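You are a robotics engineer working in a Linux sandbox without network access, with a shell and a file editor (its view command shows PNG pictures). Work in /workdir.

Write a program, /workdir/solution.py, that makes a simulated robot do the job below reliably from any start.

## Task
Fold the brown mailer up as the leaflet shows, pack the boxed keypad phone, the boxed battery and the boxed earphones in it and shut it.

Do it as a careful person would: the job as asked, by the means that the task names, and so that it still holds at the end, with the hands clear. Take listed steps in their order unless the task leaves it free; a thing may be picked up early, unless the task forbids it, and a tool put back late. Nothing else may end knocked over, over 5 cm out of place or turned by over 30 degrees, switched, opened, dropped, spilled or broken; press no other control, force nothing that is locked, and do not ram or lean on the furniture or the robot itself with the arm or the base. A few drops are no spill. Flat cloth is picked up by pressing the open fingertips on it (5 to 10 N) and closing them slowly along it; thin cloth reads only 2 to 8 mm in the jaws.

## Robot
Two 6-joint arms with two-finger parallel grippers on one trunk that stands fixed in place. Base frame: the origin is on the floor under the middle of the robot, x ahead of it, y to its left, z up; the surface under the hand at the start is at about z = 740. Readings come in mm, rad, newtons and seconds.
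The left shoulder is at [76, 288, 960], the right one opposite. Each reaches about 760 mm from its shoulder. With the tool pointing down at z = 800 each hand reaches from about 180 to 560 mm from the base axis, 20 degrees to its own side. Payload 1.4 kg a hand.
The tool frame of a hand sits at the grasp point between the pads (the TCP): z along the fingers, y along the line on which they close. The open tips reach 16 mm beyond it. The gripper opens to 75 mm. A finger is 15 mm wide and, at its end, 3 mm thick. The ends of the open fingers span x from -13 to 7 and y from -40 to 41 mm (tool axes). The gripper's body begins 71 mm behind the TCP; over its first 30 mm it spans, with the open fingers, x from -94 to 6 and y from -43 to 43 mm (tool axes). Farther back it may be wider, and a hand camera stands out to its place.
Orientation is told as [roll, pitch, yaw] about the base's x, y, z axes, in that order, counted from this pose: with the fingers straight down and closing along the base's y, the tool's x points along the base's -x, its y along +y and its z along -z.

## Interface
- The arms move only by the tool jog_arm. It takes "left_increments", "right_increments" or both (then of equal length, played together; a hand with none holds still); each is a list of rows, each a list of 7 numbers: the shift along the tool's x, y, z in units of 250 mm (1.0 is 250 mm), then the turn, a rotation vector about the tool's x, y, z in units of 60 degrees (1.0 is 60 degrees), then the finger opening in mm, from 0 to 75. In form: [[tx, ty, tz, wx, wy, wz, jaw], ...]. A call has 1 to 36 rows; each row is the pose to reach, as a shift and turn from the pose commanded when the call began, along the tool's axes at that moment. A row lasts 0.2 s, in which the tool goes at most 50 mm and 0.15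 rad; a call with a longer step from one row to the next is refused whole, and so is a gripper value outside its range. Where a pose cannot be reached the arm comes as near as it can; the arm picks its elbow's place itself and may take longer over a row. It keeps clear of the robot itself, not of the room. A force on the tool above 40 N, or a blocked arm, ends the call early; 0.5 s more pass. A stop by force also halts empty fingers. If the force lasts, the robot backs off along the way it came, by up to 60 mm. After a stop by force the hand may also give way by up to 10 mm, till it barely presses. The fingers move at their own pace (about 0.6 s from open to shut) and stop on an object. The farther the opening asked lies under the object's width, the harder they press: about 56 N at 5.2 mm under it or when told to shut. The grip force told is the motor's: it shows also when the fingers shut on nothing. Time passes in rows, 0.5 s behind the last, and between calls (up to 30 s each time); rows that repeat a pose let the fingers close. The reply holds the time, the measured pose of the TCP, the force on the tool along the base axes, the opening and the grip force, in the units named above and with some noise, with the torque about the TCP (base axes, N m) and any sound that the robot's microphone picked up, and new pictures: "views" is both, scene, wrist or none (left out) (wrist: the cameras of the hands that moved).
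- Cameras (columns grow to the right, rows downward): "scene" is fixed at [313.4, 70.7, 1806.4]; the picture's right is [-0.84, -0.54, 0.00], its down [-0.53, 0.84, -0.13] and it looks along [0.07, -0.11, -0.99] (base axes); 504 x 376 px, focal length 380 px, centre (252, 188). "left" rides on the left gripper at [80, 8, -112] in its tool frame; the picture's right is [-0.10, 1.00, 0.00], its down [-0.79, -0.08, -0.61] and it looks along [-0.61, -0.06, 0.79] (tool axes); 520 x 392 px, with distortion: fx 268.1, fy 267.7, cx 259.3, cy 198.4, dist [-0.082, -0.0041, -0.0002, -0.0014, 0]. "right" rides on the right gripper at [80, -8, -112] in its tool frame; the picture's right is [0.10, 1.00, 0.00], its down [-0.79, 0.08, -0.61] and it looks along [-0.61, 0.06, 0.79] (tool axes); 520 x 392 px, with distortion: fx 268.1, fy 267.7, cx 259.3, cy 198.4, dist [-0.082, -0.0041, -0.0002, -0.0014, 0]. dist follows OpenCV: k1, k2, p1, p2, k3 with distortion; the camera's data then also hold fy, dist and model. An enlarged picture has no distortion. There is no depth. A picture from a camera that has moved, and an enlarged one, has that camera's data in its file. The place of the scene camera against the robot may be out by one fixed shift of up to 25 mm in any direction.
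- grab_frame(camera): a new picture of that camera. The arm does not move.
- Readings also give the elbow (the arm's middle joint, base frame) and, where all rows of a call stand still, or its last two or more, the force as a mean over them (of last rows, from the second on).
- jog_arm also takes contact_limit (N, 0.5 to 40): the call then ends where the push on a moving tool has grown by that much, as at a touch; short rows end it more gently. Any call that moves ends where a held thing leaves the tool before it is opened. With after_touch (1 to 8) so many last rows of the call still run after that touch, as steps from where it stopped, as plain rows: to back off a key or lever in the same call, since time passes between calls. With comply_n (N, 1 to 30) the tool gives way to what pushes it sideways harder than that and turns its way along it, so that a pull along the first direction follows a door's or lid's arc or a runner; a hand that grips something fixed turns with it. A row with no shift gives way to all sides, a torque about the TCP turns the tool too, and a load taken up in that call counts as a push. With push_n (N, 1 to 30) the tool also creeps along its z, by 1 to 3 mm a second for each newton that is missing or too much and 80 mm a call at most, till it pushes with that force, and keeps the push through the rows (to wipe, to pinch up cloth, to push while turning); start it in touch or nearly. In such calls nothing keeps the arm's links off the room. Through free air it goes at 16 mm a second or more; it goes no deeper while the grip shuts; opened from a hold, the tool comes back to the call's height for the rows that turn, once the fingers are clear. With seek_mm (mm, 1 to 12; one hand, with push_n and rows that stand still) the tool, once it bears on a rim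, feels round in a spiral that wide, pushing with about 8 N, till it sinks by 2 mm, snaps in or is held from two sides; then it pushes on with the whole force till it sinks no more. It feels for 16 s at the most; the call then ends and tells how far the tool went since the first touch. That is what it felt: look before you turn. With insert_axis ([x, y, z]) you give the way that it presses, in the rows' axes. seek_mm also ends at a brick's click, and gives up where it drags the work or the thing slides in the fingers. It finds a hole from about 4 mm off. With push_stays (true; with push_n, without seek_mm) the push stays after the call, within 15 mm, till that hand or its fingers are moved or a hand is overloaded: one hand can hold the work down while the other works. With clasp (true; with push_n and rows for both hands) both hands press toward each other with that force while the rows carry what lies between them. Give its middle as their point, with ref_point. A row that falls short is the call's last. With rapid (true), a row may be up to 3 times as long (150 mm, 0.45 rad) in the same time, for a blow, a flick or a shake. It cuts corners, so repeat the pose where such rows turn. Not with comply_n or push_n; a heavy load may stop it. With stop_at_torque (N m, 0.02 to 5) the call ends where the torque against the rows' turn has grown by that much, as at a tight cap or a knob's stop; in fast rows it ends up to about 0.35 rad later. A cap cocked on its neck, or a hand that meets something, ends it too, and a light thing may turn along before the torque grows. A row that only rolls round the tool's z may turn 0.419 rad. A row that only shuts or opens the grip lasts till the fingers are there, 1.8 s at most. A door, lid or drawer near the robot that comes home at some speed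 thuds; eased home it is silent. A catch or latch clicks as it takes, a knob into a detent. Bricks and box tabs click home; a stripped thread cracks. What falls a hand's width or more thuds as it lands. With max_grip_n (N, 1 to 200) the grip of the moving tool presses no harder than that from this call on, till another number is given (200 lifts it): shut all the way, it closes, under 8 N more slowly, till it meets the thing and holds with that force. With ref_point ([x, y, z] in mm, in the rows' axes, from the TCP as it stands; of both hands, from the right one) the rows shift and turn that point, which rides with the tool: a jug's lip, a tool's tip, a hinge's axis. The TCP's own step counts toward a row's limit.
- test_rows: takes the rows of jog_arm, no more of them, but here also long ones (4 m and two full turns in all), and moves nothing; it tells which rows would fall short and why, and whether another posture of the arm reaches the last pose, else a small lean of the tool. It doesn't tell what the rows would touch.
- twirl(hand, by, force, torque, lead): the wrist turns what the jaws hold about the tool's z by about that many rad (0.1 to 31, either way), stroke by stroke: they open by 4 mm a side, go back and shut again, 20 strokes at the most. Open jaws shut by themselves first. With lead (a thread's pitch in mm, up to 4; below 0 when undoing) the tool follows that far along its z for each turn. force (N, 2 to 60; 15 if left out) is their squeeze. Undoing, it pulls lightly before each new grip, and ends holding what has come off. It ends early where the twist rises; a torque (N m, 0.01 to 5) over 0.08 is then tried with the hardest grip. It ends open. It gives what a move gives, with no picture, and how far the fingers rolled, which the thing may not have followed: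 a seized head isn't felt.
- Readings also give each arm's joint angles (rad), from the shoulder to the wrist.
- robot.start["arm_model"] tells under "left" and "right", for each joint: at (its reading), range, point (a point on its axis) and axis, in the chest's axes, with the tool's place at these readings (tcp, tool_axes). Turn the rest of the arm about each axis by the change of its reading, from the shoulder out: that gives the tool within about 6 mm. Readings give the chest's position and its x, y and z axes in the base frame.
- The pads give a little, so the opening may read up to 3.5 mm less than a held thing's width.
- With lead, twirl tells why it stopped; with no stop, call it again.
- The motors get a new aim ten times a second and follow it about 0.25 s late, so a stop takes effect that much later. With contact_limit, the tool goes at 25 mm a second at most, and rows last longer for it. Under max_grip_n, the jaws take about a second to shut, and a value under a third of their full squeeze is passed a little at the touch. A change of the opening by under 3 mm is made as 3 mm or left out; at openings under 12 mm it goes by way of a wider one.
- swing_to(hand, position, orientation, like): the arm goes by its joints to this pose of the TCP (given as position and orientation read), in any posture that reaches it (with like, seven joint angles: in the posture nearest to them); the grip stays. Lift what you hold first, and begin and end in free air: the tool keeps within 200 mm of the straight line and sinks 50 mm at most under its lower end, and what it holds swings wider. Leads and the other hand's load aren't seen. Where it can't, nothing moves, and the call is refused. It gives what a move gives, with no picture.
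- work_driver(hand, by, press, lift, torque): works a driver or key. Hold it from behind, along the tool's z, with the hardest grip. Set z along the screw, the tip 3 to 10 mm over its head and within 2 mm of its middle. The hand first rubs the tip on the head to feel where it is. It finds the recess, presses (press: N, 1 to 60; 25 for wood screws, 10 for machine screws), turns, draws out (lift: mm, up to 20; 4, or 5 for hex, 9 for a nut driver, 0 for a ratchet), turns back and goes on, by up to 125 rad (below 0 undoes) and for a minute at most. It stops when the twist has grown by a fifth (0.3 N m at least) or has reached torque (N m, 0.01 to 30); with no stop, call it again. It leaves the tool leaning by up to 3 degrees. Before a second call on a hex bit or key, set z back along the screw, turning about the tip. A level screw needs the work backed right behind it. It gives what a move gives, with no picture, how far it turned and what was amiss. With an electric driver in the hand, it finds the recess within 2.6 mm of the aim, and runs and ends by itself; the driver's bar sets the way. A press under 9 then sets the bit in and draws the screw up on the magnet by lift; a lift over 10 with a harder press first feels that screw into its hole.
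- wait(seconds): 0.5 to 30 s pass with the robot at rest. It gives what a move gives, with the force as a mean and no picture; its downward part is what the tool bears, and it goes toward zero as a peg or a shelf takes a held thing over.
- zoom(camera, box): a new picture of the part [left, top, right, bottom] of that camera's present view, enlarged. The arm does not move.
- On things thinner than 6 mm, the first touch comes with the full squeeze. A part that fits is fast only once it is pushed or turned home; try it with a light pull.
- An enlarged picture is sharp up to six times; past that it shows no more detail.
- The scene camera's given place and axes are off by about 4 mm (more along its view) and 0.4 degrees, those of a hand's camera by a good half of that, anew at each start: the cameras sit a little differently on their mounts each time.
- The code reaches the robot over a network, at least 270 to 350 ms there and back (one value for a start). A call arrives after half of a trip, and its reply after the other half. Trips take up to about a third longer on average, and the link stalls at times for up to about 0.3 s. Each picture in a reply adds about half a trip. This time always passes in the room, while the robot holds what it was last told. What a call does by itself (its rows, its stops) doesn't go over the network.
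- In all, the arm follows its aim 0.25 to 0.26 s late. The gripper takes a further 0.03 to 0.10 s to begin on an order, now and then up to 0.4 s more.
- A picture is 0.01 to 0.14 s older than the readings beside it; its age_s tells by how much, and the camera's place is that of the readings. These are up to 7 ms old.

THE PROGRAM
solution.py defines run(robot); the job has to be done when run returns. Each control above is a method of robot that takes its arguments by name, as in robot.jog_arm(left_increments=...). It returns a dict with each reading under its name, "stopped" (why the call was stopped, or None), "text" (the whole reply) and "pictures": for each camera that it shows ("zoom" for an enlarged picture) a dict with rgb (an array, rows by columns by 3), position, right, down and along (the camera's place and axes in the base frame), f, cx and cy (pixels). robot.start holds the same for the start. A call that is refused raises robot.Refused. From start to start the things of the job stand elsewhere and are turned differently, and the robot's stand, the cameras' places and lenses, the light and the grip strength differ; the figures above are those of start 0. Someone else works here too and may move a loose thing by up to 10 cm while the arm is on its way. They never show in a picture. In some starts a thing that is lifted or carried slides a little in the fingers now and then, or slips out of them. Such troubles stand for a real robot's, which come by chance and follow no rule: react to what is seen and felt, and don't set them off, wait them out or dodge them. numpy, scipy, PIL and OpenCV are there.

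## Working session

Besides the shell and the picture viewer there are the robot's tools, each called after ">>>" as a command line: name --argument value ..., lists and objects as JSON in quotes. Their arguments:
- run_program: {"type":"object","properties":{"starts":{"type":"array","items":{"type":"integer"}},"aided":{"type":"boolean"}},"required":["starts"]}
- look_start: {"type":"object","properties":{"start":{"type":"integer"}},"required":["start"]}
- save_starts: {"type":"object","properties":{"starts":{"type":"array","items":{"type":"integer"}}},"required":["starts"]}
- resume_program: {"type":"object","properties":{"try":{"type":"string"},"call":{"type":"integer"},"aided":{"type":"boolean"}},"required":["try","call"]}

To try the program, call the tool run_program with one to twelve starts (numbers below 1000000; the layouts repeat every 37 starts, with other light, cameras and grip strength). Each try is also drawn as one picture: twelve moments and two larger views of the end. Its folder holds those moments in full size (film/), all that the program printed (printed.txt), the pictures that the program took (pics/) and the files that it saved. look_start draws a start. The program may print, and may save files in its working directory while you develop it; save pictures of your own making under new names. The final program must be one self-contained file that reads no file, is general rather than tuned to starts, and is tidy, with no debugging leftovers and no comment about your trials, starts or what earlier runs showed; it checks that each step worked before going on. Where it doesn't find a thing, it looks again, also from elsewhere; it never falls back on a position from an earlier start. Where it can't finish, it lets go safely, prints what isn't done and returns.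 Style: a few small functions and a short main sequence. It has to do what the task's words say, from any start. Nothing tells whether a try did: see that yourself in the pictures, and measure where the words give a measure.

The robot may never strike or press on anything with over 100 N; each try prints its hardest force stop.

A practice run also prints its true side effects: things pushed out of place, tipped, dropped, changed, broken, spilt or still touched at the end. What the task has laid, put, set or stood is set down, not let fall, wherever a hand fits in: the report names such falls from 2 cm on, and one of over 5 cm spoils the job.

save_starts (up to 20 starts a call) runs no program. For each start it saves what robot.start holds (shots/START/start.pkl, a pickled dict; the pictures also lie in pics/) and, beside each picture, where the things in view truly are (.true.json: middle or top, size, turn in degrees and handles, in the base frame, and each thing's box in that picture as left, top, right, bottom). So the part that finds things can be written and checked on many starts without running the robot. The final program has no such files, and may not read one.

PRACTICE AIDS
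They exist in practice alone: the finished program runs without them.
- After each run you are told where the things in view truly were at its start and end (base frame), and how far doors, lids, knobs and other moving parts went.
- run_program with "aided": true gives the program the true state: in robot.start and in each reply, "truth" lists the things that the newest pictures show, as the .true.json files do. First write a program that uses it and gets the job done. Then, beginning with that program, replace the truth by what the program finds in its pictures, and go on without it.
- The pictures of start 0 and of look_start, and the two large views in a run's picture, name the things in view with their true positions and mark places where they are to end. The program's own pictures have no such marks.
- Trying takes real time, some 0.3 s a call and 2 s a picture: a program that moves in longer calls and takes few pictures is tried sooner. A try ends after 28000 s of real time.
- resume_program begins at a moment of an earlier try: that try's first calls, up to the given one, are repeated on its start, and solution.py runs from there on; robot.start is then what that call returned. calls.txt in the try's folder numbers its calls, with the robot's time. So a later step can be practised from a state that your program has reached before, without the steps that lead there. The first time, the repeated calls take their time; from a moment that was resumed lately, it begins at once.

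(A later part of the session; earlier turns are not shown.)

```bash
cd /workdir && ls && ls src dev && wc -l src/* && cat mk dry && cat src/a_kin.py src/b_arm.py
```

```text
__pycache__
dev
dry
mk
pics
runs
shots
solution.py
src
start0
dev:
a.png
an1.py
an2.py
an3.py
an4.py
an5.py
armfit.py
armfit2.py
b.png
c1.py
c2.py
cal26.pkl
clear.py
dry.py
e1.py
e10.py
e2.py
e3.py
e4.py
e5.py
e6.py
e6b.py
e7.py
e8.py
e9.py
fit0.py
geo.py
harness.py
hist.py
kin.py
last_x3.py
lib0.py
lib1.py
lib2.py
mont.py
o1.py
p1.py
plan.py
rect.py
runner.py
sc0.png
sc1.png
sc2.png
t_kin.py
tops.py
tops2.py
v1.py
v2.py
v3.py
v4.py
v5.py
v6.py
views.pkl
x1.py
x10.py
x11.py
x2.py
x3.py
x4.py
x5.py
x6.py
x7.py
x8.py
x9.py

src:
a_kin.py
b_arm.py
c_box.py
d_see.py
e_job.py
f_fold.py
   83 src/a_kin.py
  122 src/b_arm.py
   68 src/c_box.py
  252 src/d_see.py
  160 src/e_job.py
  125 src/f_fold.py
  810 total
#!/bin/bash
# ./mk x1 : build solution.py from an experiment
cd /workdir; cat src/*.py dev/harness.py dev/$1.py dev/runner.py > solution.py; python -m py_compile solution.py
#!/usr/bin/env python
import sys; sys.path.insert(0,'/workdir/dev')
from dry import *
checkpoint=lambda n:None
true_angles=lambda r:{}
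import builtins,dry as _d; _d.checkpoint=checkpoint
exec(compile(open('/workdir/dev/%s.py'%sys.argv[1]).read(),'x','exec'))
o=dict(a.split('=') for a in sys.argv[2:])
box=Mailer(*eval(o.get('at','440,18,-3.9')))
box.angle.update(globals().get('ASSUME',{}))
arms=DryArms(box)
PEAK={}; CAMS=[]
def EXPECT(s,f,r):
    pk=max([a[2][f] for a in s.arms.all]); return max(np.interp(pk,[0,8,14,37,64,125,160,172],[0,0,3,14,26,66,86,92]),0) if pk>s.box.angle[f] else s.box.angle[f]
class DrySight:
    def __getattr__(s,k): return lambda *a,**k:300
class DryJob(Job):
    def __init__(s): s.arms=arms; s.box=box; s.sight=DrySight(); s.scene=None
    def look(s,ways): s.move(ways); return 500
    def move(s,ways,step=40,**k): s.arms.move(ways,step)
    def follow(s,ways,*a,**k): s.arms.move(ways,9); return True
    def measure(s,ways,folds): s.move(ways); s.box.angle.update({f:EXPECT(s,f,r) for f,r in folds.items()}); s.arms.state=dict(s.box.angle); CAMS.extend(camview(s.box,k,w[-1]) for k,w in ways.items() if 'cam' in o)
    def overview(s,*a): return None
    def inside(s,P): return P[...,0]-float(o.get('edge',200))
job=DryJob()
if 'PRE' in globals(): PRE(job)
globals()[o.get('f','main')](job)
for k,rec,_ in arms.out:
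    if rec: print(k,*[t for v,t in rec.values()])
print('rows',arms.rowcount,'aims',len(arms.all))
if 'show' in o: arms.show(eval(o['show']+','),**({'views':eval(o['views'])} if 'views' in o else {}),scale=float(o.get('scale',.8)))
if 'cam' in o: mont(CAMS,'/workdir/dev/a.png',4)
"""Fold a flat mailer into a box, pack three boxed goods in it and shut it."""
from dataclasses import dataclass, replace

import cv2
import numpy as np
from scipy.ndimage import map_coordinates
from scipy.spatial.transform import Rotation

TABLE = 740.0
LEFT, RIGHT = 1, -1
NAME = {LEFT: "left", RIGHT: "right"}
UP = np.array([0.0, 0.0, 1.0])


class Failed(Exception):
    """A step did not work and cannot be put right."""


def unit(v):
    return np.asarray(v, float) / np.linalg.norm(v)


def rot(vector):
    return Rotation.from_rotvec(vector).as_matrix()


def rotvec(matrix):
    return Rotation.from_matrix(matrix).as_rotvec()


def yaw(degrees):
    return rot(UP * np.radians(degrees))


def sincos(degrees):
    return np.sin(np.radians(degrees)), np.cos(np.radians(degrees))


def axes(aim, lens):
    """Tool axes: fingers along `aim`, the hand's camera on the side of `lens`."""
    z = unit(aim)
    y = unit(np.cross(z, lens))
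    return np.c_[np.cross(y, z), y, z]


# ---------------------------------------------------------------- arm kinematics

LOW = np.array([-2.583, -1.536, 0.035, -1.536, 0.035, -2.059])
HIGH = np.array([3.019, 2.059, 3.054, 1.536, 3.107, 2.059])
STIFFNESS = np.array([80, 80, 80, 10, 10, 10]) * 1e3        # N mm per rad


def forward(side, q):
    """Tool place, tool axes, and a point on and the direction of each joint's axis."""
    points = np.array([[60, 300, 919], [80, 300, 960], [80, 300, 1224], [20, 300, 1469],
                       [20, 300, 1543], [20, 300, 1543], [64, 133.7, 1543]]) * [1, side, 1]
    hinges = np.array([[0, 0, -side], [0, 1, 0], [0, 1, 0], [0, 1, 0], [-side, 0, 0], [0, 1, 0.0]])
    R, p = np.eye(3), np.zeros(3)
    for i, turn in enumerate(rot(hinges * q[:, None])):
        place = R @ points[i] + p
        hinges[i] = R @ hinges[i]
        R = R @ turn
        p, points[i] = place - R @ points[i], place
    return R @ points[6] + p, R @ [[1, 0, 0], [0, 0, -side], [0, side, 0]], points[:6], hinges


def inverse(side, p, R):
    """Joint angles for a tool pose, and how far (rad) they stay from the arm's limits."""
    wrist = p - R @ [44, 0, 166.3] - [60, 300 * side, 960]
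    bearing = np.arctan2(wrist[1], wrist[0])
    x, _, z = (rot(-bearing * UP) @ R).T
    pitch = (np.arctan2(z[0], z[2]) + 0.5) % (2 * np.pi) - 0.5
    q5 = np.arccos(np.clip(-side * z[1], -1, 1))
    x = rot([side * q5, 0, 0]) @ rot([0, -pitch, 0]) @ x
    out = np.hypot(*wrist[:2]) - 20 - 74 * np.sin(pitch)
    rise = wrist[2] - 74 * np.cos(pitch)
    stretch = (out ** 2 + rise ** 2 - 264 ** 2 - 252.24 ** 2) / (2 * 264 * 252.24)
    bend = np.arccos(np.clip(stretch, -1, 1))
    q2 = np.arctan2(out, rise) - np.arctan2(252.24 * np.sin(bend), 264 + 252.24 * np.cos(bend))
    q3 = bend + np.arctan2(60, 245)
    q = np.array([-side * bearing, q2, q3, pitch - q2 - q3, q5, np.arctan2(-x[2], x[0])])
    return q, min(*(q - LOW), *(HIGH - q), 2 * (0.97 - stretch))


# ---------------------------------------------------------------- moving the arms

TIP = (1.0, 0.0, 16.0)                                       # between the fingertips, tool axes


@dataclass
class Aim:
    """The tool's point `tip` is at `point` and presses there with `force`."""
    point: np.ndarray
    R: np.ndarray
    jaw: float
    tip: tuple = TIP
    force: np.ndarray = (0.0, 0.0, 0.0)

    def place(self, tip):
        return self.point + self.R @ np.subtract(tip, self.tip)

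    def toward(self, other, share):
        start = self.place(other.tip)
        return replace(other, point=start + share * (other.point - start),
                       R=rot(share * rotvec(other.R @ self.R.T)) @ self.R,
                       force=self.force + share * np.subtract(other.force, self.force))


class Arm:
    """One arm. `error` holds its joints' offsets (6), a shift (3) and its camera's seat (6)."""

    def __init__(self, side, reply):
        self.side, self.name, self.error = side, NAME[side], np.zeros(15)
        self.aim, self.extra = None, np.zeros(3)
        self.read(reply, True)

    def read(self, reply, halted=False):
        R = Rotation.from_euler("xyz", reply[self.name + "_orientation"]).as_matrix() * [-1, 1, -1]
        pose = np.array(reply[self.name + "_position"], float), R
        self.q = inverse(self.side, *pose)[0]
        self.width = reply[self.name + "_grip_width"]
        if halted:
            self.command = pose
            p, R = self.pose()
            self.aim = Aim(p + R @ TIP, R, self.aim.jaw if self.aim else 75)

    def pose(self):
        p, R, _, _ = forward(self.side, self.q + self.error[:6])
        return p + self.error[6:9], R

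    def tip(self):
        p, R = self.pose()
        return p + R @ self.aim.tip

    def force(self):
        """What the tip presses with, from how far the soft joints lag their command."""
        p, R, points, hinges = forward(self.side, self.q + self.error[:6])
        weight = 1 / np.array([350, 600, 600, 80, 60, 60])
        levers = np.cross(hinges, p + R @ self.aim.tip - points)
        torque = STIFFNESS * (inverse(self.side, *self.command)[0] - self.q)
        return np.linalg.lstsq(levers * weight[:, None], torque * weight, rcond=None)[0]

    def force_for(self, shift):
        """The force that would shift the tip by this much."""
        p, R, points, hinges = forward(self.side, self.q + self.error[:6])
        levers = np.cross(hinges, p + R @ self.aim.tip - points)
        return np.linalg.solve(levers.T / STIFFNESS @ levers, shift)

    def joints_for(self, aim):
        """The joint command under which the soft arm settles at the aim."""
        q, _ = inverse(self.side, aim.place((0, 0, 0)) - self.error[6:9], aim.R)
        p, R, points, hinges = forward(self.side, q)
        q = q - self.error[:6] + np.cross(hinges, p + R @ aim.tip - points) @ aim.force / STIFFNESS
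        return np.clip(q, LOW + 0.01, HIGH - 0.01)


def gap(a, b, shift, turn):
    """How many steps of the given sizes lie between two poses."""
    return int(np.ceil(max(np.linalg.norm(a[0] - b[0]) / shift, np.linalg.norm(rotvec(a[1] @ b[1].T)) / turn, 1)))


class Arms:
    def __init__(self, robot):
        self.robot, self.reply = robot, robot.start
        self.arm = {side: Arm(side, robot.start) for side in NAME}

    def __getitem__(self, side):
        return self.arm[side]

    def rows(self, ways, step):
        """Tool poses and jaw widths, row by row; the n-th aims of both hands are reached together."""
        rows = {side: [(*self[side].command, 0)] for side in ways}
        for n in range(max(map(len, ways.values()))):
            legs = {side: (self[side].aim, way[min(n, len(way) - 1)]) for side, way in ways.items()}
            parts = max(max(gap((a.place(b.tip), a.R), (b.point, b.R), step, 0.125),
                            int(np.ceil(np.linalg.norm(np.subtract(a.force, b.force)) / 2.5))) for a, b in legs.values())
            for share in np.arange(1, parts + 1) / parts:
                ends = {side: forward(side, self[side].joints_for(a.toward(b, share)))[:2] for side, (a, b) in legs.items()}
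                count = max(gap(rows[side][-1], ends[side], 48, 0.145) for side in ways)
                for side, (p, R) in ends.items():
                    p0, R0, _ = rows[side][-1]
                    rows[side] += [(p0 + (p - p0) * k, rot(rotvec(R @ R0.T) * k) @ R0, legs[side][1].jaw)
                                   for k in np.arange(1, count + 1) / count]
            for side in ways:
                self[side].aim = legs[side][1]
        return {side: path[1:] for side, path in rows.items()}

    def move(self, ways, step=40, views="none", **options):
        """Move the hands through lists of aims, `step` mm a row. False if the move was stopped."""
        rows = self.rows(ways, step)
        count = len(rows[next(iter(rows))])
        for first in range(0, count, 36):
            for side, path in rows.items():
                (p0, R0), part = self[side].command, path[first:first + 36]
                options[NAME[side] + "_increments"] = [
                    np.r_[R0.T @ (p - p0) / 250, rotvec(R0.T @ R) / np.radians(60), jaw].tolist() for p, R, jaw in part]
                self[side].command = part[-1][:2]
            self.reply = self.robot.jog_arm(views=views if first + 36 >= count else "none", **options)
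            halted = bool(self.reply["stopped"]) or "out of reach" in self.reply["text"]
            for side in NAME:
                self[side].read(self.reply, halted and side in ways)
            if halted:
                return False
        return True
```

```bash
cd /workdir && cat src/c_box.py src/e_job.py
```

```text
# ---------------------------------------------------------------- the mailer
# Its frame: origin under the middle of the floor, x toward the lid, y to the left.
# A panel is (name, side); its points are given as they lie in the flat blank, for the left side.

CARD = 3.0
CREASES = {                                 # name: (parent, a point of the crease, way to the free edge)
    "front": ("floor", (-59, 0), (-1, 0)), "back": ("floor", (59, 0), (1, 0)),
    "lid": ("back", (122.1, 0), (1, 0)), "tuck": ("lid", (236.6, 0), (1, 0)),
    "front ear": ("front", (0, 95), (0, 1)), "back ear": ("back", (0, 95), (0, 1)),
    "outer": ("floor", (0, 98.2), (0, 1)), "rim": ("outer", (0, 161.3), (0, 1)),
    "inner": ("rim", (0, 168.1), (0, 1)), "wing": ("lid", (0, 87), (0, 1))}
MIDDLE = {                                  # left halves of the outlines
    "floor": [(-59, 98.2), (59, 98.2)],
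    "front": [(-111, 0.1), (-114, 8), (-122, 11), (-122, 95), (-59, 95)],
    "back": [(59, 95), (122.1, 95)],
    "lid": [(122.1, 87.8), (236.6, 87.8)],
    "tuck": [(236.6, 82.3), (272, 82.3), (283, 79), (290, 73), (293, 64)]}
SIDED = {
    "front ear": [(-62, 95), (-119.5, 95), (-119, 122.7), (-104, 149.5), (-62, 149.5)],
    "back ear": [(62, 95), (62, 149.5), (104, 149.5), (119, 122.7), (119.5, 95)],
    "outer": [(-60.5, 98.2), (-60.5, 161.3), (60.5, 161.3), (60.5, 98.2)],
    "rim": [(-56.4, 161.3), (-56.4, 168.1), (56.4, 168.1), (56.4, 161.3)],
    "inner": [(-56.2, 168.1), (-53.5, 229), (-43, 229), (-41, 231), (-21, 231), (-19, 229),
              (19, 229), (21, 231), (41, 231), (43, 229), (53.5, 229), (56.2, 168.1)],
    "wing": [(123, 87), (125, 95), (131, 106), (145, 122.3), (158.5, 132.3), (172.6, 140.7), (211, 140.7), (229.7, 87)]}
OUTLINES = {(name, 0): np.array(half + [(x, -y) for x, y in half[::-1]]) for name, half in MIDDLE.items()}
OUTLINES.update({(name, side): np.array(points)[::side] * [1, side] for name, points in SIDED.items() for side in NAME})


class Mailer:
    """Where the mailer stands and how far (degrees) each crease is folded."""

    def __init__(self, x, y, heading):
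        self.place, self.heading = np.array([x, y, TABLE]), heading
        self.angle = {panel: 0.0 for panel in OUTLINES if panel[0] != "floor"}

    def folded(self, angles):
        """The mailer as it would be with some creases at other angles."""
        other = Mailer(*self.place[:2], self.heading)
        other.angle = {**self.angle, **angles}
        return other

    def frame(self, name, side=0):
        """Turn and shift that take a panel from the flat blank to its place in the mailer's frame."""
        if name == "floor":
            return np.eye(3), np.zeros(3)
        parent, (x, y), (dx, dy) = CREASES[name]
        side *= name in SIDED
        R, p = self.frame(parent, side)
        pivot = np.array([x, y * side, CARD / 2])
        turn = rot(np.radians(self.angle[name, side]) * np.array([dy * side, -dx, 0.0]))
        return R @ turn, p + R @ (pivot - turn @ pivot)

    def aim(self, side, point, lean=(0, 0), twist=0, jaw=0, force=(0, 0, 0), tip=TIP, on="floor", roll=0):
        """An aim for a hand, told as for the left one. Point and force ride on the panel `on`;
        the hand is twisted about the upright, its fingers lean toward x and y, and it rolls about y (degrees)."""
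        mirror, world = np.array([1, side, 1]), yaw(self.heading)
        R, p = self.frame(on, side)
        tool = rot(np.radians([0, roll, 0])) @ rot(np.radians([lean[1] * side, -lean[0], 0])) @ yaw(twist * side) * [-1, 1, -1]
        return Aim(self.place + world @ (R @ (point * mirror) + p), world @ tool, jaw,
                   tuple(tip * mirror), world @ R @ (force * mirror))

    def local(self, side, point, on="floor"):
        """A point of the room in the terms of `aim`."""
        R, p = self.frame(on, side)
        return R.T @ (yaw(-self.heading) @ (point - self.place) - p) * [1, side, 1]


# ---------------------------------------------------------------- the work place

class Job:
    """The robot's arms and sight, and the mailer."""

    def __init__(self, robot):
        self.robot, self.arms = robot, Arms(robot)
        self.scene = View(robot.start["pictures"]["scene"])
        self.box = Mailer(*find_blank(self.scene))
        self.sight = Sight(self.arms, self.box)

    def move(self, ways, step=40, steady=False, **options):
        for side in ways:
            self.arms[side].extra = self.arms[side].extra * steady
        if not self.arms.move(ways, step, **options):
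            raise Failed("an arm met something unforeseen")

    def follow(self, ways, firm, step=9, most=12, slack=4):
        """Move in short steps; the `firm` hands make up for their lag, with up to `most` N. False if they cannot."""
        arms = self.arms
        last = {side: replace(arms[side].aim, force=arms[side].aim.force - arms[side].extra) for side in ways}
        for n in range(max(map(len, ways.values()))):
            goal = {side: way[min(n, len(way) - 1)] for side, way in ways.items()}
            parts = max(gap((last[side].place(aim.tip), last[side].R), (aim.point, aim.R), step, 0.25) for side, aim in goal.items())
            for share in np.arange(1, parts + 1) / parts:
                aims = {side: last[side].toward(aim, share) for side, aim in goal.items()}
                for _ in range(4):
                    self.move({side: [replace(aim, force=aim.force + arms[side].extra)] for side, aim in aims.items()}, step / 2, steady=True)
                    lag = {side: aims[side].point - arms[side].tip() for side in firm}
                    for side in firm:
                        force = arms[side].aim.force + 0.8 * arms[side].force_for(lag[side])
                        arms[side].extra = force * min(1, most / np.linalg.norm(force)) - aims[side].force
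                    if max(map(np.linalg.norm, lag.values())) < slack:
                        break
                if max(map(np.linalg.norm, lag.values())) > 4 * slack:
                    return False
            last = goal
        return True

    def views(self, ways):
        """Move the hands and take their cameras' pictures once they are at rest."""
        self.move({side: way + way[-1:] * 2 for side, way in ways.items()}, views="wrist")
        return [View(self.arms.reply["pictures"][NAME[side]], self.arms[side]) for side in ways]

    def look(self, ways):
        return sum(map(self.sight.fit, self.views(ways)))

    def measure(self, ways, folds):
        """Find the mailer, and the angles of these creases within their ranges, from the ends of the ways."""
        if self.sight.search(self.views(ways), folds) < 40:
            raise Failed("the mailer is not where it was")

    def overview(self, middle, radius):
        """An enlarged view by the scene camera of the room around a point."""
        self.sight.adopt(self.sight.gather(), self.scene)
        rows, columns = self.scene.project(middle + radius * np.r_[np.eye(3)[:2], -np.eye(3)[:2]])
        height, width = self.scene.brown.shape
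        half = np.hypot(rows[0] - rows[2], columns[0] - columns[2]) / 2 * np.array([width / height, 1])
        centre = np.array([columns.mean(), rows.mean()])
        box = np.clip([centre - half, centre + half], 0, [width, height]).ravel()
        view = View(self.robot.zoom(camera="scene", box=[int(edge) for edge in box])["pictures"]["zoom"])
        self.sight.adopt(self.sight.gather(), view)
        return view


def parked(side, height=160):
    return Aim(np.array([270, 330.0 * side, TABLE + height]), yaw(0) * [-1, 1, -1], 0)


LOOKOUTS = [((-60, 170, 120), (0, -15), 0), ((70, 140, 80), (10, -55), 10), ((30, 110, 80), (0, -68), 0),
            ((-50, 130, 150), (20, -10), 20), ((20, 130, 90), (40, -10), -90), ((40, 120, 90), (30, 0), 0)]


def calibrate(job):
    """Learn the arms' errors by viewing the flat blank in many postures."""
    seen = job.sight.fit(job.scene)
    for side in NAME:
        seen += job.sight.fit(View(job.robot.start["pictures"][NAME[side]], job.arms[side]))
    job.look({side: [parked(side, 200)] for side in NAME})
    job.sight.fit(job.overview(job.box.place, 300))
    around = Mailer(400, 0, 0)
    seen = [job.look({side: [around.aim(side, *lookout)] for side in NAME}) for lookout in LOOKOUTS]
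    if np.median(seen) < 150:
        raise Failed("the mailer is not to be found")


PIVOT = np.array([50.0, 0, 0])                               # middle of the least circle around the blank
SPOTS = np.array([(x, y, 0) for x in range(-105, 290, 20) for y in range(-210, 211, 20)
                  if (PATTERN[y + 286:y + 315, x + 286:x + 315] >= 0).mean() > 0.93])


def between(start, goal, share):
    """The blank on its way from one place to another."""
    heading = start.heading + share * ((goal.heading - start.heading + 180) % 360 - 180)
    a, b = (box.place + yaw(box.heading) @ PIVOT for box in (start, goal))
    return Mailer(*(a + share * (b - a) - yaw(heading) @ PIVOT)[:2], heading)


def pins(job, stages):
    """Two spots far apart on the blank that the left and the right hand can follow through the stages."""
    paths = np.array([box.place + SPOTS @ yaw(box.heading).T for box in stages])
    ease = {}
    for side in NAME:
        reach = np.linalg.norm(paths[..., :2] - [60, 300 * side], axis=2)
        ease[side] = np.minimum(np.minimum(reach - 240, 490 - reach), job.inside(paths) - 15).min(0)
    apart = np.linalg.norm(SPOTS[:, None] - SPOTS, axis=2)
    aside = (paths[:, :, None, 1] - paths[:, None, :, 1]).min(0) - 150
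    ease = np.minimum(np.minimum(ease[LEFT][:, None], ease[RIGHT]), aside)
    score = np.where(ease > 0, np.minimum(apart, 330) + np.minimum(ease, 30), 0)
    left, right = np.unravel_index(score.argmax(), score.shape)
    return {LEFT: SPOTS[left], RIGHT: SPOTS[right]} if score.max() > 220 else None


def drag(job, stages, spots, press=4.0):
    """Two fingertips press on spots of the flat card and take it through the stages."""
    box, ways = job.box, {}
    for side, spot in spots.items():
        path = np.array([stage.place + yaw(stage.heading) @ spot for stage in stages]) + 4 * UP
        pulls = [(press * 0.42 + 0.8) * unit(step) for step in np.gradient(path, axis=0) + 1e-6]
        tool = Mailer(0, 0, 0).aim(side, (0, 0, 0), (10, -10), -30).R
        down = [(path[0] + 50 * UP, 0 * UP), (path[0] + 10 * UP, 0 * UP), (path[0], -UP), (path[0], -press * UP)]
        along = [(point, pull - press * UP) for point, pull in zip(path, pulls)]
        up = [(path[-1], -press * UP), (path[-1], -press * UP), (path[-1] + 5 * UP, 0 * UP), (path[-1] + 50 * UP, 0 * UP)]
        ways[side] = [Aim(point, tool, 0, TIP, force) for point, force in down + along + up]
    job.move({side: way[:2] for side, way in ways.items()})
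    job.move({side: way[2:] for side, way in ways.items()}, 14)
    box.place, box.heading = stages[-1].place, stages[-1].heading


def stroke(job, goal):
    """Drag the blank as far toward the goal as the hands can follow it in one go."""
    for share in (1, 0.7, 0.5, 0.35, 0.25, 0.15):
        stages = [between(job.box, goal, part) for part in np.linspace(0, share, 9)]
        spots = pins(job, stages) if abs(stages[-1].heading - job.box.heading) < 70 else None
        if spots:
            return drag(job, stages, spots)
    raise Failed("the mailer lies out of reach")


def find_again(job):
    """Find the flat blank anew, with the hands out of the way."""
    box = job.box
    job.move({side: [parked(side)] for side in NAME})
    view = job.overview(box.place, 380)
    box.place[0], box.place[1], box.heading = find_blank(view)
    job.sight.unsettle(POSE, [5, 5, 2])
    if job.sight.fit(view) < 80:
        raise Failed("the mailer is not to be found")


def place_blank(job, goal):
    box = job.box
    for _ in range(10):
        if np.linalg.norm(goal.place - box.place) < 12 and abs((goal.heading - box.heading + 180) % 360 - 180) < 4:
            return
        stroke(job, goal)
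        meant = box.place.copy(), box.heading; find_again(job); note('drag meant %s %.0f saw %s %.1f' % (fmt(meant[0][:2]), meant[1], fmt(box.place[:2], 1), box.heading))
    raise Failed("the mailer does not slide to the work place")
```

```bash
cd /workdir && cat src/f_fold.py dev/x9.py dev/x10.py dev/x11.py
```

```text
# ---------------------------------------------------------------- folding

BACK, FRONT, LID, TUCK = ("back", 0), ("front", 0), ("lid", 0), ("tuck", 0)
EDGE = (4, 0, 16)                                            # the shut tips at their straight edge


def slant(lean, twist):
    """Lean and twist of a hand that comes in from its side, leaning along the line on which it closes."""
    s, c = sincos(twist)
    return (lean * s, -lean * c), twist


def hold(job, side, spot, lean, twist, force, height=30):
    """Aims that set the shut fingers down on the card and press."""
    return [job.box.aim(side, (*spot, z), lean, twist, 0, np.multiply(force, share))
            for z, share in ((height, 0), (14, 0), (5, 0.1), (5, 1))]


def rise(job, side, height=30):
    """Aims that ease a hand's pressure and lift it straight up."""
    aim = job.arms[side].aim
    return [replace(aim, point=aim.point + z * UP, force=np.zeros(3)) for z in (3, height)]


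def aside(job, side):
    """Where a hand waits, clear of the box and with a view of it."""
    return job.box.aim(side, (-20, 200, 140), (10, -45))


def gate(job, side, twist=-90):
    """Where a hand turns on its way in over the floor, or out."""
    return job.box.aim(side, (-10, 170, 110), (5, -28), twist)


def survey(job, folds):
    job.measure({side: [aside(job, side)] for side in NAME}, folds)


def scrape(job, side, flap, x, edge, peak, push=8):
    """Lift a flat flap by the friction of one pad on its cut edge."""
    def pad(angle, out=0, push=0, lift=0, z=0.5):
        box = job.box.folded({(flap, side): angle})
        return box.aim(side, (x, edge + out, z), (0, -8), 0, 56, (0, -push, lift), (1, 28, 16), flap)
    job.move({side: [pad(0, 8, z=50), pad(0, 8, z=8)]}, 25)
    job.move({side: [pad(0, 8, 0, -1), pad(0, 8, 0, -3), pad(0, 8, 0, -3), pad(0, 3, 1, -2), pad(0, 0, 2, -2)]
              + [pad(0, 0, push, lift) for lift in np.arange(-2, 1.1, 0.5)]}, 4)
    job.move({side: [pad(angle, 0, push, 1) for angle in np.linspace(5, peak, 5)]}, 3)
    job.move({side: [pad(peak, 0, 1, 1), pad(peak - 5, 12), pad(peak / 2, 25)]}, 10)


def loosen_ear(job, wall):
    """Bend a wall's left ear off the table, so that a finger fits under it."""
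    end, ear = (1 if wall == BACK else -1), (wall[0] + " ear", LEFT)
    for _ in range(4):
        if job.box.angle[ear] > 8:
            return
        job.move({RIGHT: hold(job, RIGHT, (15 * end + 15, 48), (10, -20), -90, (0, -3, -17))}, 25)
        scrape(job, LEFT, ear[0], 83 * end, 149.5, 48)
        job.measure({LEFT: [job.box.aim(LEFT, (70 * end - 10, 190, 70), (5, -35), 10, 75)]}, {ear: (0, 45)})
        job.move({RIGHT: rise(job, RIGHT)})
    raise Failed("an ear does not come off the table")


def pry(job, wall):
    """Wedge the lower one of the open fingers under the ear and raise the wall on it."""
    end, ear = (1 if wall == BACK else -1), (wall[0] + " ear", LEFT)
    def finger(angle, r, y, z, lean=66, twist=35, push=0, lift=0, roll=0):
        box = job.box.folded({wall: angle})
        return box.aim(LEFT, ((59 + r) * end, y, z), *slant(lean, twist), 75, (0, -push, lift), (3, 37.5, 16), wall[0], -roll)
    job.move({LEFT: [finger(0, 25, 175, 30, 50, 20), finger(0, 25, 170, 20), finger(0, 25, 160, 6)],
              RIGHT: hold(job, RIGHT, (20 * end - 10, 15), (15, -25), -90, (2 * end, -3, -18))}, 25)
    job.move({LEFT: [finger(0, 30, 145, 3, lift=-0.5), finger(0, 45, 120, 4, push=1),
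                     finger(0, 53, 103, 3, push=2, lift=-0.5), finger(0, 53, 100, 3, push=4)]}, 6)
    job.move({LEFT: [finger(3, 53, 98, 2, push=4, lift=5)]}, 3); note('3', LEFT)
    way = [(10, 94, 0, 66, 35, 0), (20, 91, -2, 68, 30, 8), (40, 90, -3, 72, 20, 20), (64, 90, -3, 74, 12, 33)]
    job.follow({LEFT: [finger(angle, 53, y, z, lean, twist, 3, 5, roll) for angle, y, z, lean, twist, roll in way]}, [LEFT], most=9); note('pried', LEFT)
    job.move({LEFT: [finger(50, 53, 90, -4, 72, 12, 0, 1, 25), finger(33, 53, 92, -6, 72, 15, roll=15),
                     finger(33, 40, 170, 0, 72, 15, roll=15)]}, 12)
    job.measure({LEFT: [job.box.aim(LEFT, (70, 200, 60), (10, -50), 10, 75), job.box.aim(LEFT, (40, 170, 130), (20, -25), 10)],},
                {wall: (0, 60), ear: (0, 90)})
    job.move({RIGHT: rise(job, RIGHT)})


def push_lid(job, peak, holds):
    """Bend the back wall forward by pushing the lid's left wing, and let it spring back."""
    def finger(angle, y=108, off=0, push=0):
        lean, twist, z = (np.interp(angle, [30, 55, 75, 95, 115, 130, 160], values) for values in (
            [77, 76, 72, 66, 58, 50, 32], [15, 8, 0, -6, -8, -6, 0], [-24, -14, -8, -4, -3, -3, -3]))
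        return job.box.folded({BACK: angle}).aim(LEFT, (184, y, z - off), *slant(lean, twist), 0, (-push / 4, 0, push), EDGE, "back")
    rest = job.box.angle[BACK]
    job.move({LEFT: [finger(rest, 200, -15), finger(rest, 175, 0)], RIGHT: holds(0)}, 25)
    job.move({LEFT: [finger(rest, 108, 2), finger(rest + 10, push=0.5)]}, 12)
    angles = np.linspace(rest + 25, peak, 5)
    done = job.follow({LEFT: [finger(angle, push=2) for angle in angles], RIGHT: [holds(angle)[-1] for angle in angles]},
                      [LEFT], step=18, most=5, slack=6); note('peak', LEFT, RIGHT)
    rest = 0.54 * peak - 4
    back = np.linspace(peak, rest, 5)[1:]
    job.move({LEFT: [finger(angle, push=2 * (angle - rest) / (peak - rest)) for angle in back] + [finger(rest, off=5), finger(rest, 180, 5)],
              RIGHT: [holds(angle)[-1] for angle in back]}, 20)
    job.measure({LEFT: [job.box.aim(LEFT, (40, 210, 150), (10, -45), 10), job.box.aim(LEFT, (-30, 190, 170), (20, -35), 25)]}, {BACK: (15, 110)})
    job.move({RIGHT: rise(job, RIGHT)})


def raise_back(job):
    """Stand the back wall up. Card springs back by half, so it is bent nearly flat onto the floor."""
    def on_floor(angle):
        lean, force = (np.interp(angle, [55, 75, 95, 120], values) for values in ([18, 28, 38, 47], [16, 14, 11, 9]))
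        return hold(job, RIGHT, (-30, 22), (lean, -10), -90, (2.3, 0, -force))
    def on_flap(_):
        return hold(job, RIGHT, (10, 157), (5, -28), 0, (1, -3, -16))
    box = job.box
    for _ in range(8):
        if box.angle[BACK] < 18:
            loosen_ear(job, BACK)
            pry(job, BACK)
        elif box.angle[BACK] < 55:
            push_lid(job, 122, on_floor)
            checkpoint('half')
        elif box.angle[BACK] < 80:
            push_lid(job, 162, on_flap)
        else:
            return
    raise Failed("the back wall does not stay up")
WORK = Mailer(450, -10, 0)
def centre(job):
    """Slide the box to the work place by its flat side flaps."""
    box = job.box
    for _ in range(3):
        if np.linalg.norm(box.place - WORK.place) < 15 and abs(box.heading) < 5:
            return
        drag(job, [between(box, WORK, share) for share in np.linspace(0, 1, 5)], {side: (-25, 190 * side, 0) for side in NAME})
        survey(job, {})
    raise Failed("the mailer does not slide to the work place")

def pry_front(job):
    wall, ear = FRONT, ("front ear", LEFT)
    def finger(angle, r, y, z, lean=66, twist=30, push=0, lift=0, roll=0):
        box = job.box.folded({wall: angle})
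        return box.aim(LEFT, (-59 - r, y, z), *slant(lean, twist), 75, (0, -push, lift), (3, 37.5, 16), wall[0], -roll)
    holder = lambda a: hold(job, RIGHT, (5, 28), (12, -27), -95, (-1-a/80, -4, -17))
    job.move({LEFT: [finger(0, 38, 175, 30, 50, 20), finger(0, 38, 170, 20), finger(0, 38, 160, 6)], RIGHT: holder(0)}, 25)
    job.move({LEFT: [finger(0, 40, 145, 3, lift=-0.5), finger(0, 45, 120, 4, push=1),
                     finger(0, 48, 103, 3, push=2, lift=-0.5), finger(0, 48, 100, 3, push=4)]}, 6); note('in', LEFT)
    job.move({LEFT: [finger(3, 48, 98, 2, push=4, lift=5)]}, 3); note('3', LEFT)
    way = [(10, 94, 0, 66, 28, 0), (20, 91, -2, 66, 28, 0), (40, 88, -3, 66, 28, 0), (60, 86, -3, 63, 32, 0), (85, 85, -3, 58, 38, 0)]
    for angle, y, z, lean, twist, roll in way:
        job.follow({LEFT: [finger(angle, 48, y, z, lean, twist, 3 if angle<30 else 1, 5, roll)], RIGHT: holder(angle)[-1:]}, [LEFT], most=9); note('pry%d'%angle, LEFT)
    job.move({LEFT: [finger(65, 48, 86, -3, 63, 32, 0, 2), finger(45, 48, 88, -4, 66, 28), finger(42, 48, 175, -5, 66, 28)]}, 12)
    job.measure({LEFT: [job.box.aim(LEFT, (-60, 200, 70), (10, -45), 10, 75), aside(job, LEFT)]}, {wall: (0, 70), ear: (0, 90)})
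    job.move({RIGHT: rise(job, RIGHT)})

HEEL = (-4.5, 0, 16)
def push_front(job, peak=178):
    def finger(angle, off=0, share=1, y=65):
        lean = np.interp(angle, [45, 80, 100, 125, 150, 175], [36, 32, 15, 10, 18, 22])
        s, c = sincos(max(135 - lean - angle, 0))
        down = np.interp(angle, [80, 100, 125, 150], [0.5, 6, 6, 1])
        return job.box.folded({FRONT: angle}).aim(LEFT, (-122 + 20 * c, y, -20 * s - off), (lean, -22), np.interp(angle,[50,95],[55,0]), 0, np.array([down, 0, 4.5]) * share, HEEL, "front")
    holder = lambda a: hold(job, RIGHT, (30, 25), (15, -22), -95, (np.interp(a,[40,90,130,170],[-1,-1.5,-1,0]), -3, np.interp(a,[120,150],[-16,-9])))
    rest = job.box.angle[FRONT]
    job.move({LEFT: [finger(rest+10, 25, 0, 170), finger(rest, 10, 0, 130)], RIGHT: holder(rest)}, 25)
    job.move({LEFT: [finger(rest, 8, 0), finger(rest + 10, 0, 0.3)]}, 10); note('in', LEFT)
    angles = np.linspace(rest + 25, peak, 8)
    for angle in angles:
        job.follow({LEFT: [finger(angle)], RIGHT: holder(angle)[-1:]}, [LEFT], step=12, most=11, slack=6); note('%d'%angle, LEFT, RIGHT)
    back = np.linspace(peak, 90, 5)[1:]
    job.move({LEFT: [finger(angle, 0, (angle - 90) / (peak - 90)) for angle in back] + [finger(90, 15, 0), finger(90, 15, 0, 170)],
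              RIGHT: [holder(170)[-1]]}, 15)
    job.move({RIGHT: rise(job, RIGHT, 12) + [job.box.aim(RIGHT, (0, 60, 70), (16, -18), -92), gate(job, RIGHT)]})
    survey(job, {FRONT: (30, 110)})

def main(job):
    push_front(job); checkpoint('front')
def PRE(job):
    job.box.angle.update({BACK:78,LID:12,FRONT:40}); job.arms.state=dict(job.box.angle); job.move({s:[parked(s)] for s in NAME})
RESUME=('034_start30','fpried')
def on_floor(job, side, force=13):
    return hold(job, side, (12, 40), (12, -22), -90, (0, -2, -force))

def sweep_ear(job, side, wall, peak=165):
    ear, end = (wall[0] + " ear", side), 1 if wall == BACK else -1
    postures = {BACK: [[26, 15, 15, 28], [-50, -50, -46, -44], [-115, -112, -90, -90]],
                FRONT: [[30, 30, 18, 0], [-40, -40, -44, -46], [-75, -60, -65, -75]]}[wall]
    def finger(angle, push=0, y=138, r=77):
        x_lean, y_lean, twist = (np.interp(angle, [0, 70, 110, 165], values) for values in postures)
        return job.box.folded({ear: angle}).aim(side, (r * end, y, -4), (x_lean, y_lean), twist, 0, (0, 0, push), EDGE, ear[0])
    rest = job.box.angle[ear]
    first = finger(rest - 25 - 7 * end)
    out = lambda aim, dy, dz: replace(aim, point=aim.point + yaw(job.box.heading) @ [0, dy * side, dz], force=np.zeros(3))
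    job.move({side: [out(first, 70, 70), out(first, 40, 10)]})
    job.move({side: [first]}, 12); note('at', side)
    for angle in np.linspace(rest + 15, peak, 8):
        job.follow({side: [finger(angle, 1.5)]}, [side], step=16, most=4.5, slack=5); note('%d'%angle, side)
    job.move({side: [finger(angle, (angle - 90) / 50) for angle in (145, 120, 90)] + [out(finger(85), 15, 5), out(finger(85), 80, 40)]}, 15); note('off', side)
    job.box.angle[ear] = 88

def fold_ears(job, side):
    job.move({-side: [gate(job, -side)] + on_floor(job, -side)}, 30)
    for wall in BACK, FRONT:
        sweep_ear(job, side, wall)
    job.move({-side: rise(job, -side, 70) + [gate(job, -side)]})
    survey(job, {})

def main(job):
    survey(job, {FRONT:(50,110),('front ear',1):(-50,20),('front ear',-1):(-50,20),BACK:(60,100),LID:(0,30)})
    for side in NAME: fold_ears(job, side)
    job.overview(job.box.place,200)
    checkpoint('ears')
def PRE(job):
    job.box.angle.update({BACK:80,LID:11,FRONT:90,('front ear',1):-30,('front ear',-1):-30}); job.arms.state=dict(job.box.angle); job.move({s:[aside(job,s)] for s in NAME})
RESUME=('037_start30','front')
def on_floor(job, side, force=13, push=2):
    return hold(job, side, (12, 40), (12, -22), -90, (0, -push, -force))

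def rolled(job, side, outer, curl):
    return job.box.folded({("outer", side): outer, ("rim", side): curl / 2, ("inner", side): curl / 2})

def lift_side(job, side, peak=60):
    def pad(angle, out=0, push=0, lift=0, z=0.5):
        return rolled(job, side, angle, min(angle, 20)).aim(side, (-25, 229 + out, z), (angle / 4, -8 - angle / 3), 0, 56, (0, -push, lift), (1, 28, 16), "inner")
    job.move({side: [pad(0, 8, z=50), pad(0, 8, z=8)]}, 25)
    job.move({side: [pad(0, 8, 0, -1), pad(0, 8, 0, -3), pad(0, 8, 0, -3), pad(0, 3, 1, -2), pad(0, 0, 2, -2)]
              + [pad(0, 0, 7, lift) for lift in np.arange(-2, 1.1, 0.5)]}, 4); note('set', side)
    for angle, push in ((3,6),(10,5),(20,4),(35,3),(peak,2.5)):
        job.move({side: [pad(angle, 0, push, 1.2)]}, 4); note('%d'%angle, side)
    job.move({side: [pad(peak - 15, 0, 1, 0.5), pad(peak / 2, 3), pad(peak / 2 - 5, 25)]}, 10); note('off', side)

def roll_side(job, side):
    def finger(outer, curl, lean, jaw=0, force=(0, 0), y=214, z=-1.5):
        aim = rolled(job, side, outer, curl).aim(side, (-28, y, z), (14, lean), 0, jaw, tip=(1, -jaw / 2, 16), on="inner")
        return replace(aim, force=yaw(job.box.heading) @ [0, force[0] * side, force[1]])
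    rest = job.box.angle["outer", side]
    job.move({side: [finger(rest, 10, -50, y=260, z=-18)]})
    job.move({side: [finger(rest, 10, -55, z=-18)]}, 12); note('under', side)
    for way in ((rest + 15, 15, -55, 0, (-0.7, 0.8), 214, -6), (70, 20, -55, 0, (-1.2, 0.4)), (88, 25, -50, 0, (-1.7, 0)), (90, 50, -40, 20, (-1.8, -1.5)), (90, 75, -25, 52, (-1.2, -2.5)), (90, 90, -15, 58, (-0.5, -2.8))):
        job.follow({side: [finger(*way)]}, [side], step=15, most=5, slack=5); note('%d %d'%way[:2], side)
    for curl, lean, jaw, down in ((105, -8, 54, 2.7), (120, -3, 49, 2.4), (130, 0, 44, 2.2), (140, 0, 38, 1.8), (150, 0, 32, 1.5), (160, 0, 25, 1), (170, 0, 17, 0.7), (178, 0, 12, 0.5)):
        job.follow({side: [finger(90, curl, lean, jaw, (0, -down), z=0)]}, [side], step=15, most=5, slack=4); note('%d'%curl, side)
    job.move({side: [finger(90, 180, 0, 6, z=2)] * 4}, views='both'); note('pinch', side)
    job.move({side: [finger(90, 180, 0, 30, z=-10)] * 3}); note('open', side)
    job.move({side: rise(job, side, 80)}); note('up', side)

def main(job):
    job.box.angle.update({BACK:69,LID:11,FRONT:81,**{(e+' ear',s):82 for e in('front','back') for s in NAME}})
    side=LEFT
    job.move({-side: [gate(job, -side)] + on_floor(job, -side, 17, 3)}, 30)
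    lift_side(job, side)
    job.measure({side:[aside(job,side)]},{('outer',side):(0,60),('rim',side):(0,20),('inner',side):(0,20)})
    checkpoint('lifted')
    roll_side(job, side)
    job.move({-side: rise(job, -side, 70) + [gate(job, -side)]})
    survey(job,{})
    job.overview(job.box.place,200)
    checkpoint('side1')
def PRE(job):
    job.box.angle.update({BACK:80,LID:11,FRONT:85,**{(e+' ear',s):82 for e in('front','back') for s in NAME}}); job.arms.state=dict(job.box.angle); job.move({s:[aside(job,s)] for s in NAME})
RESUME=('038_start30','ears')
```

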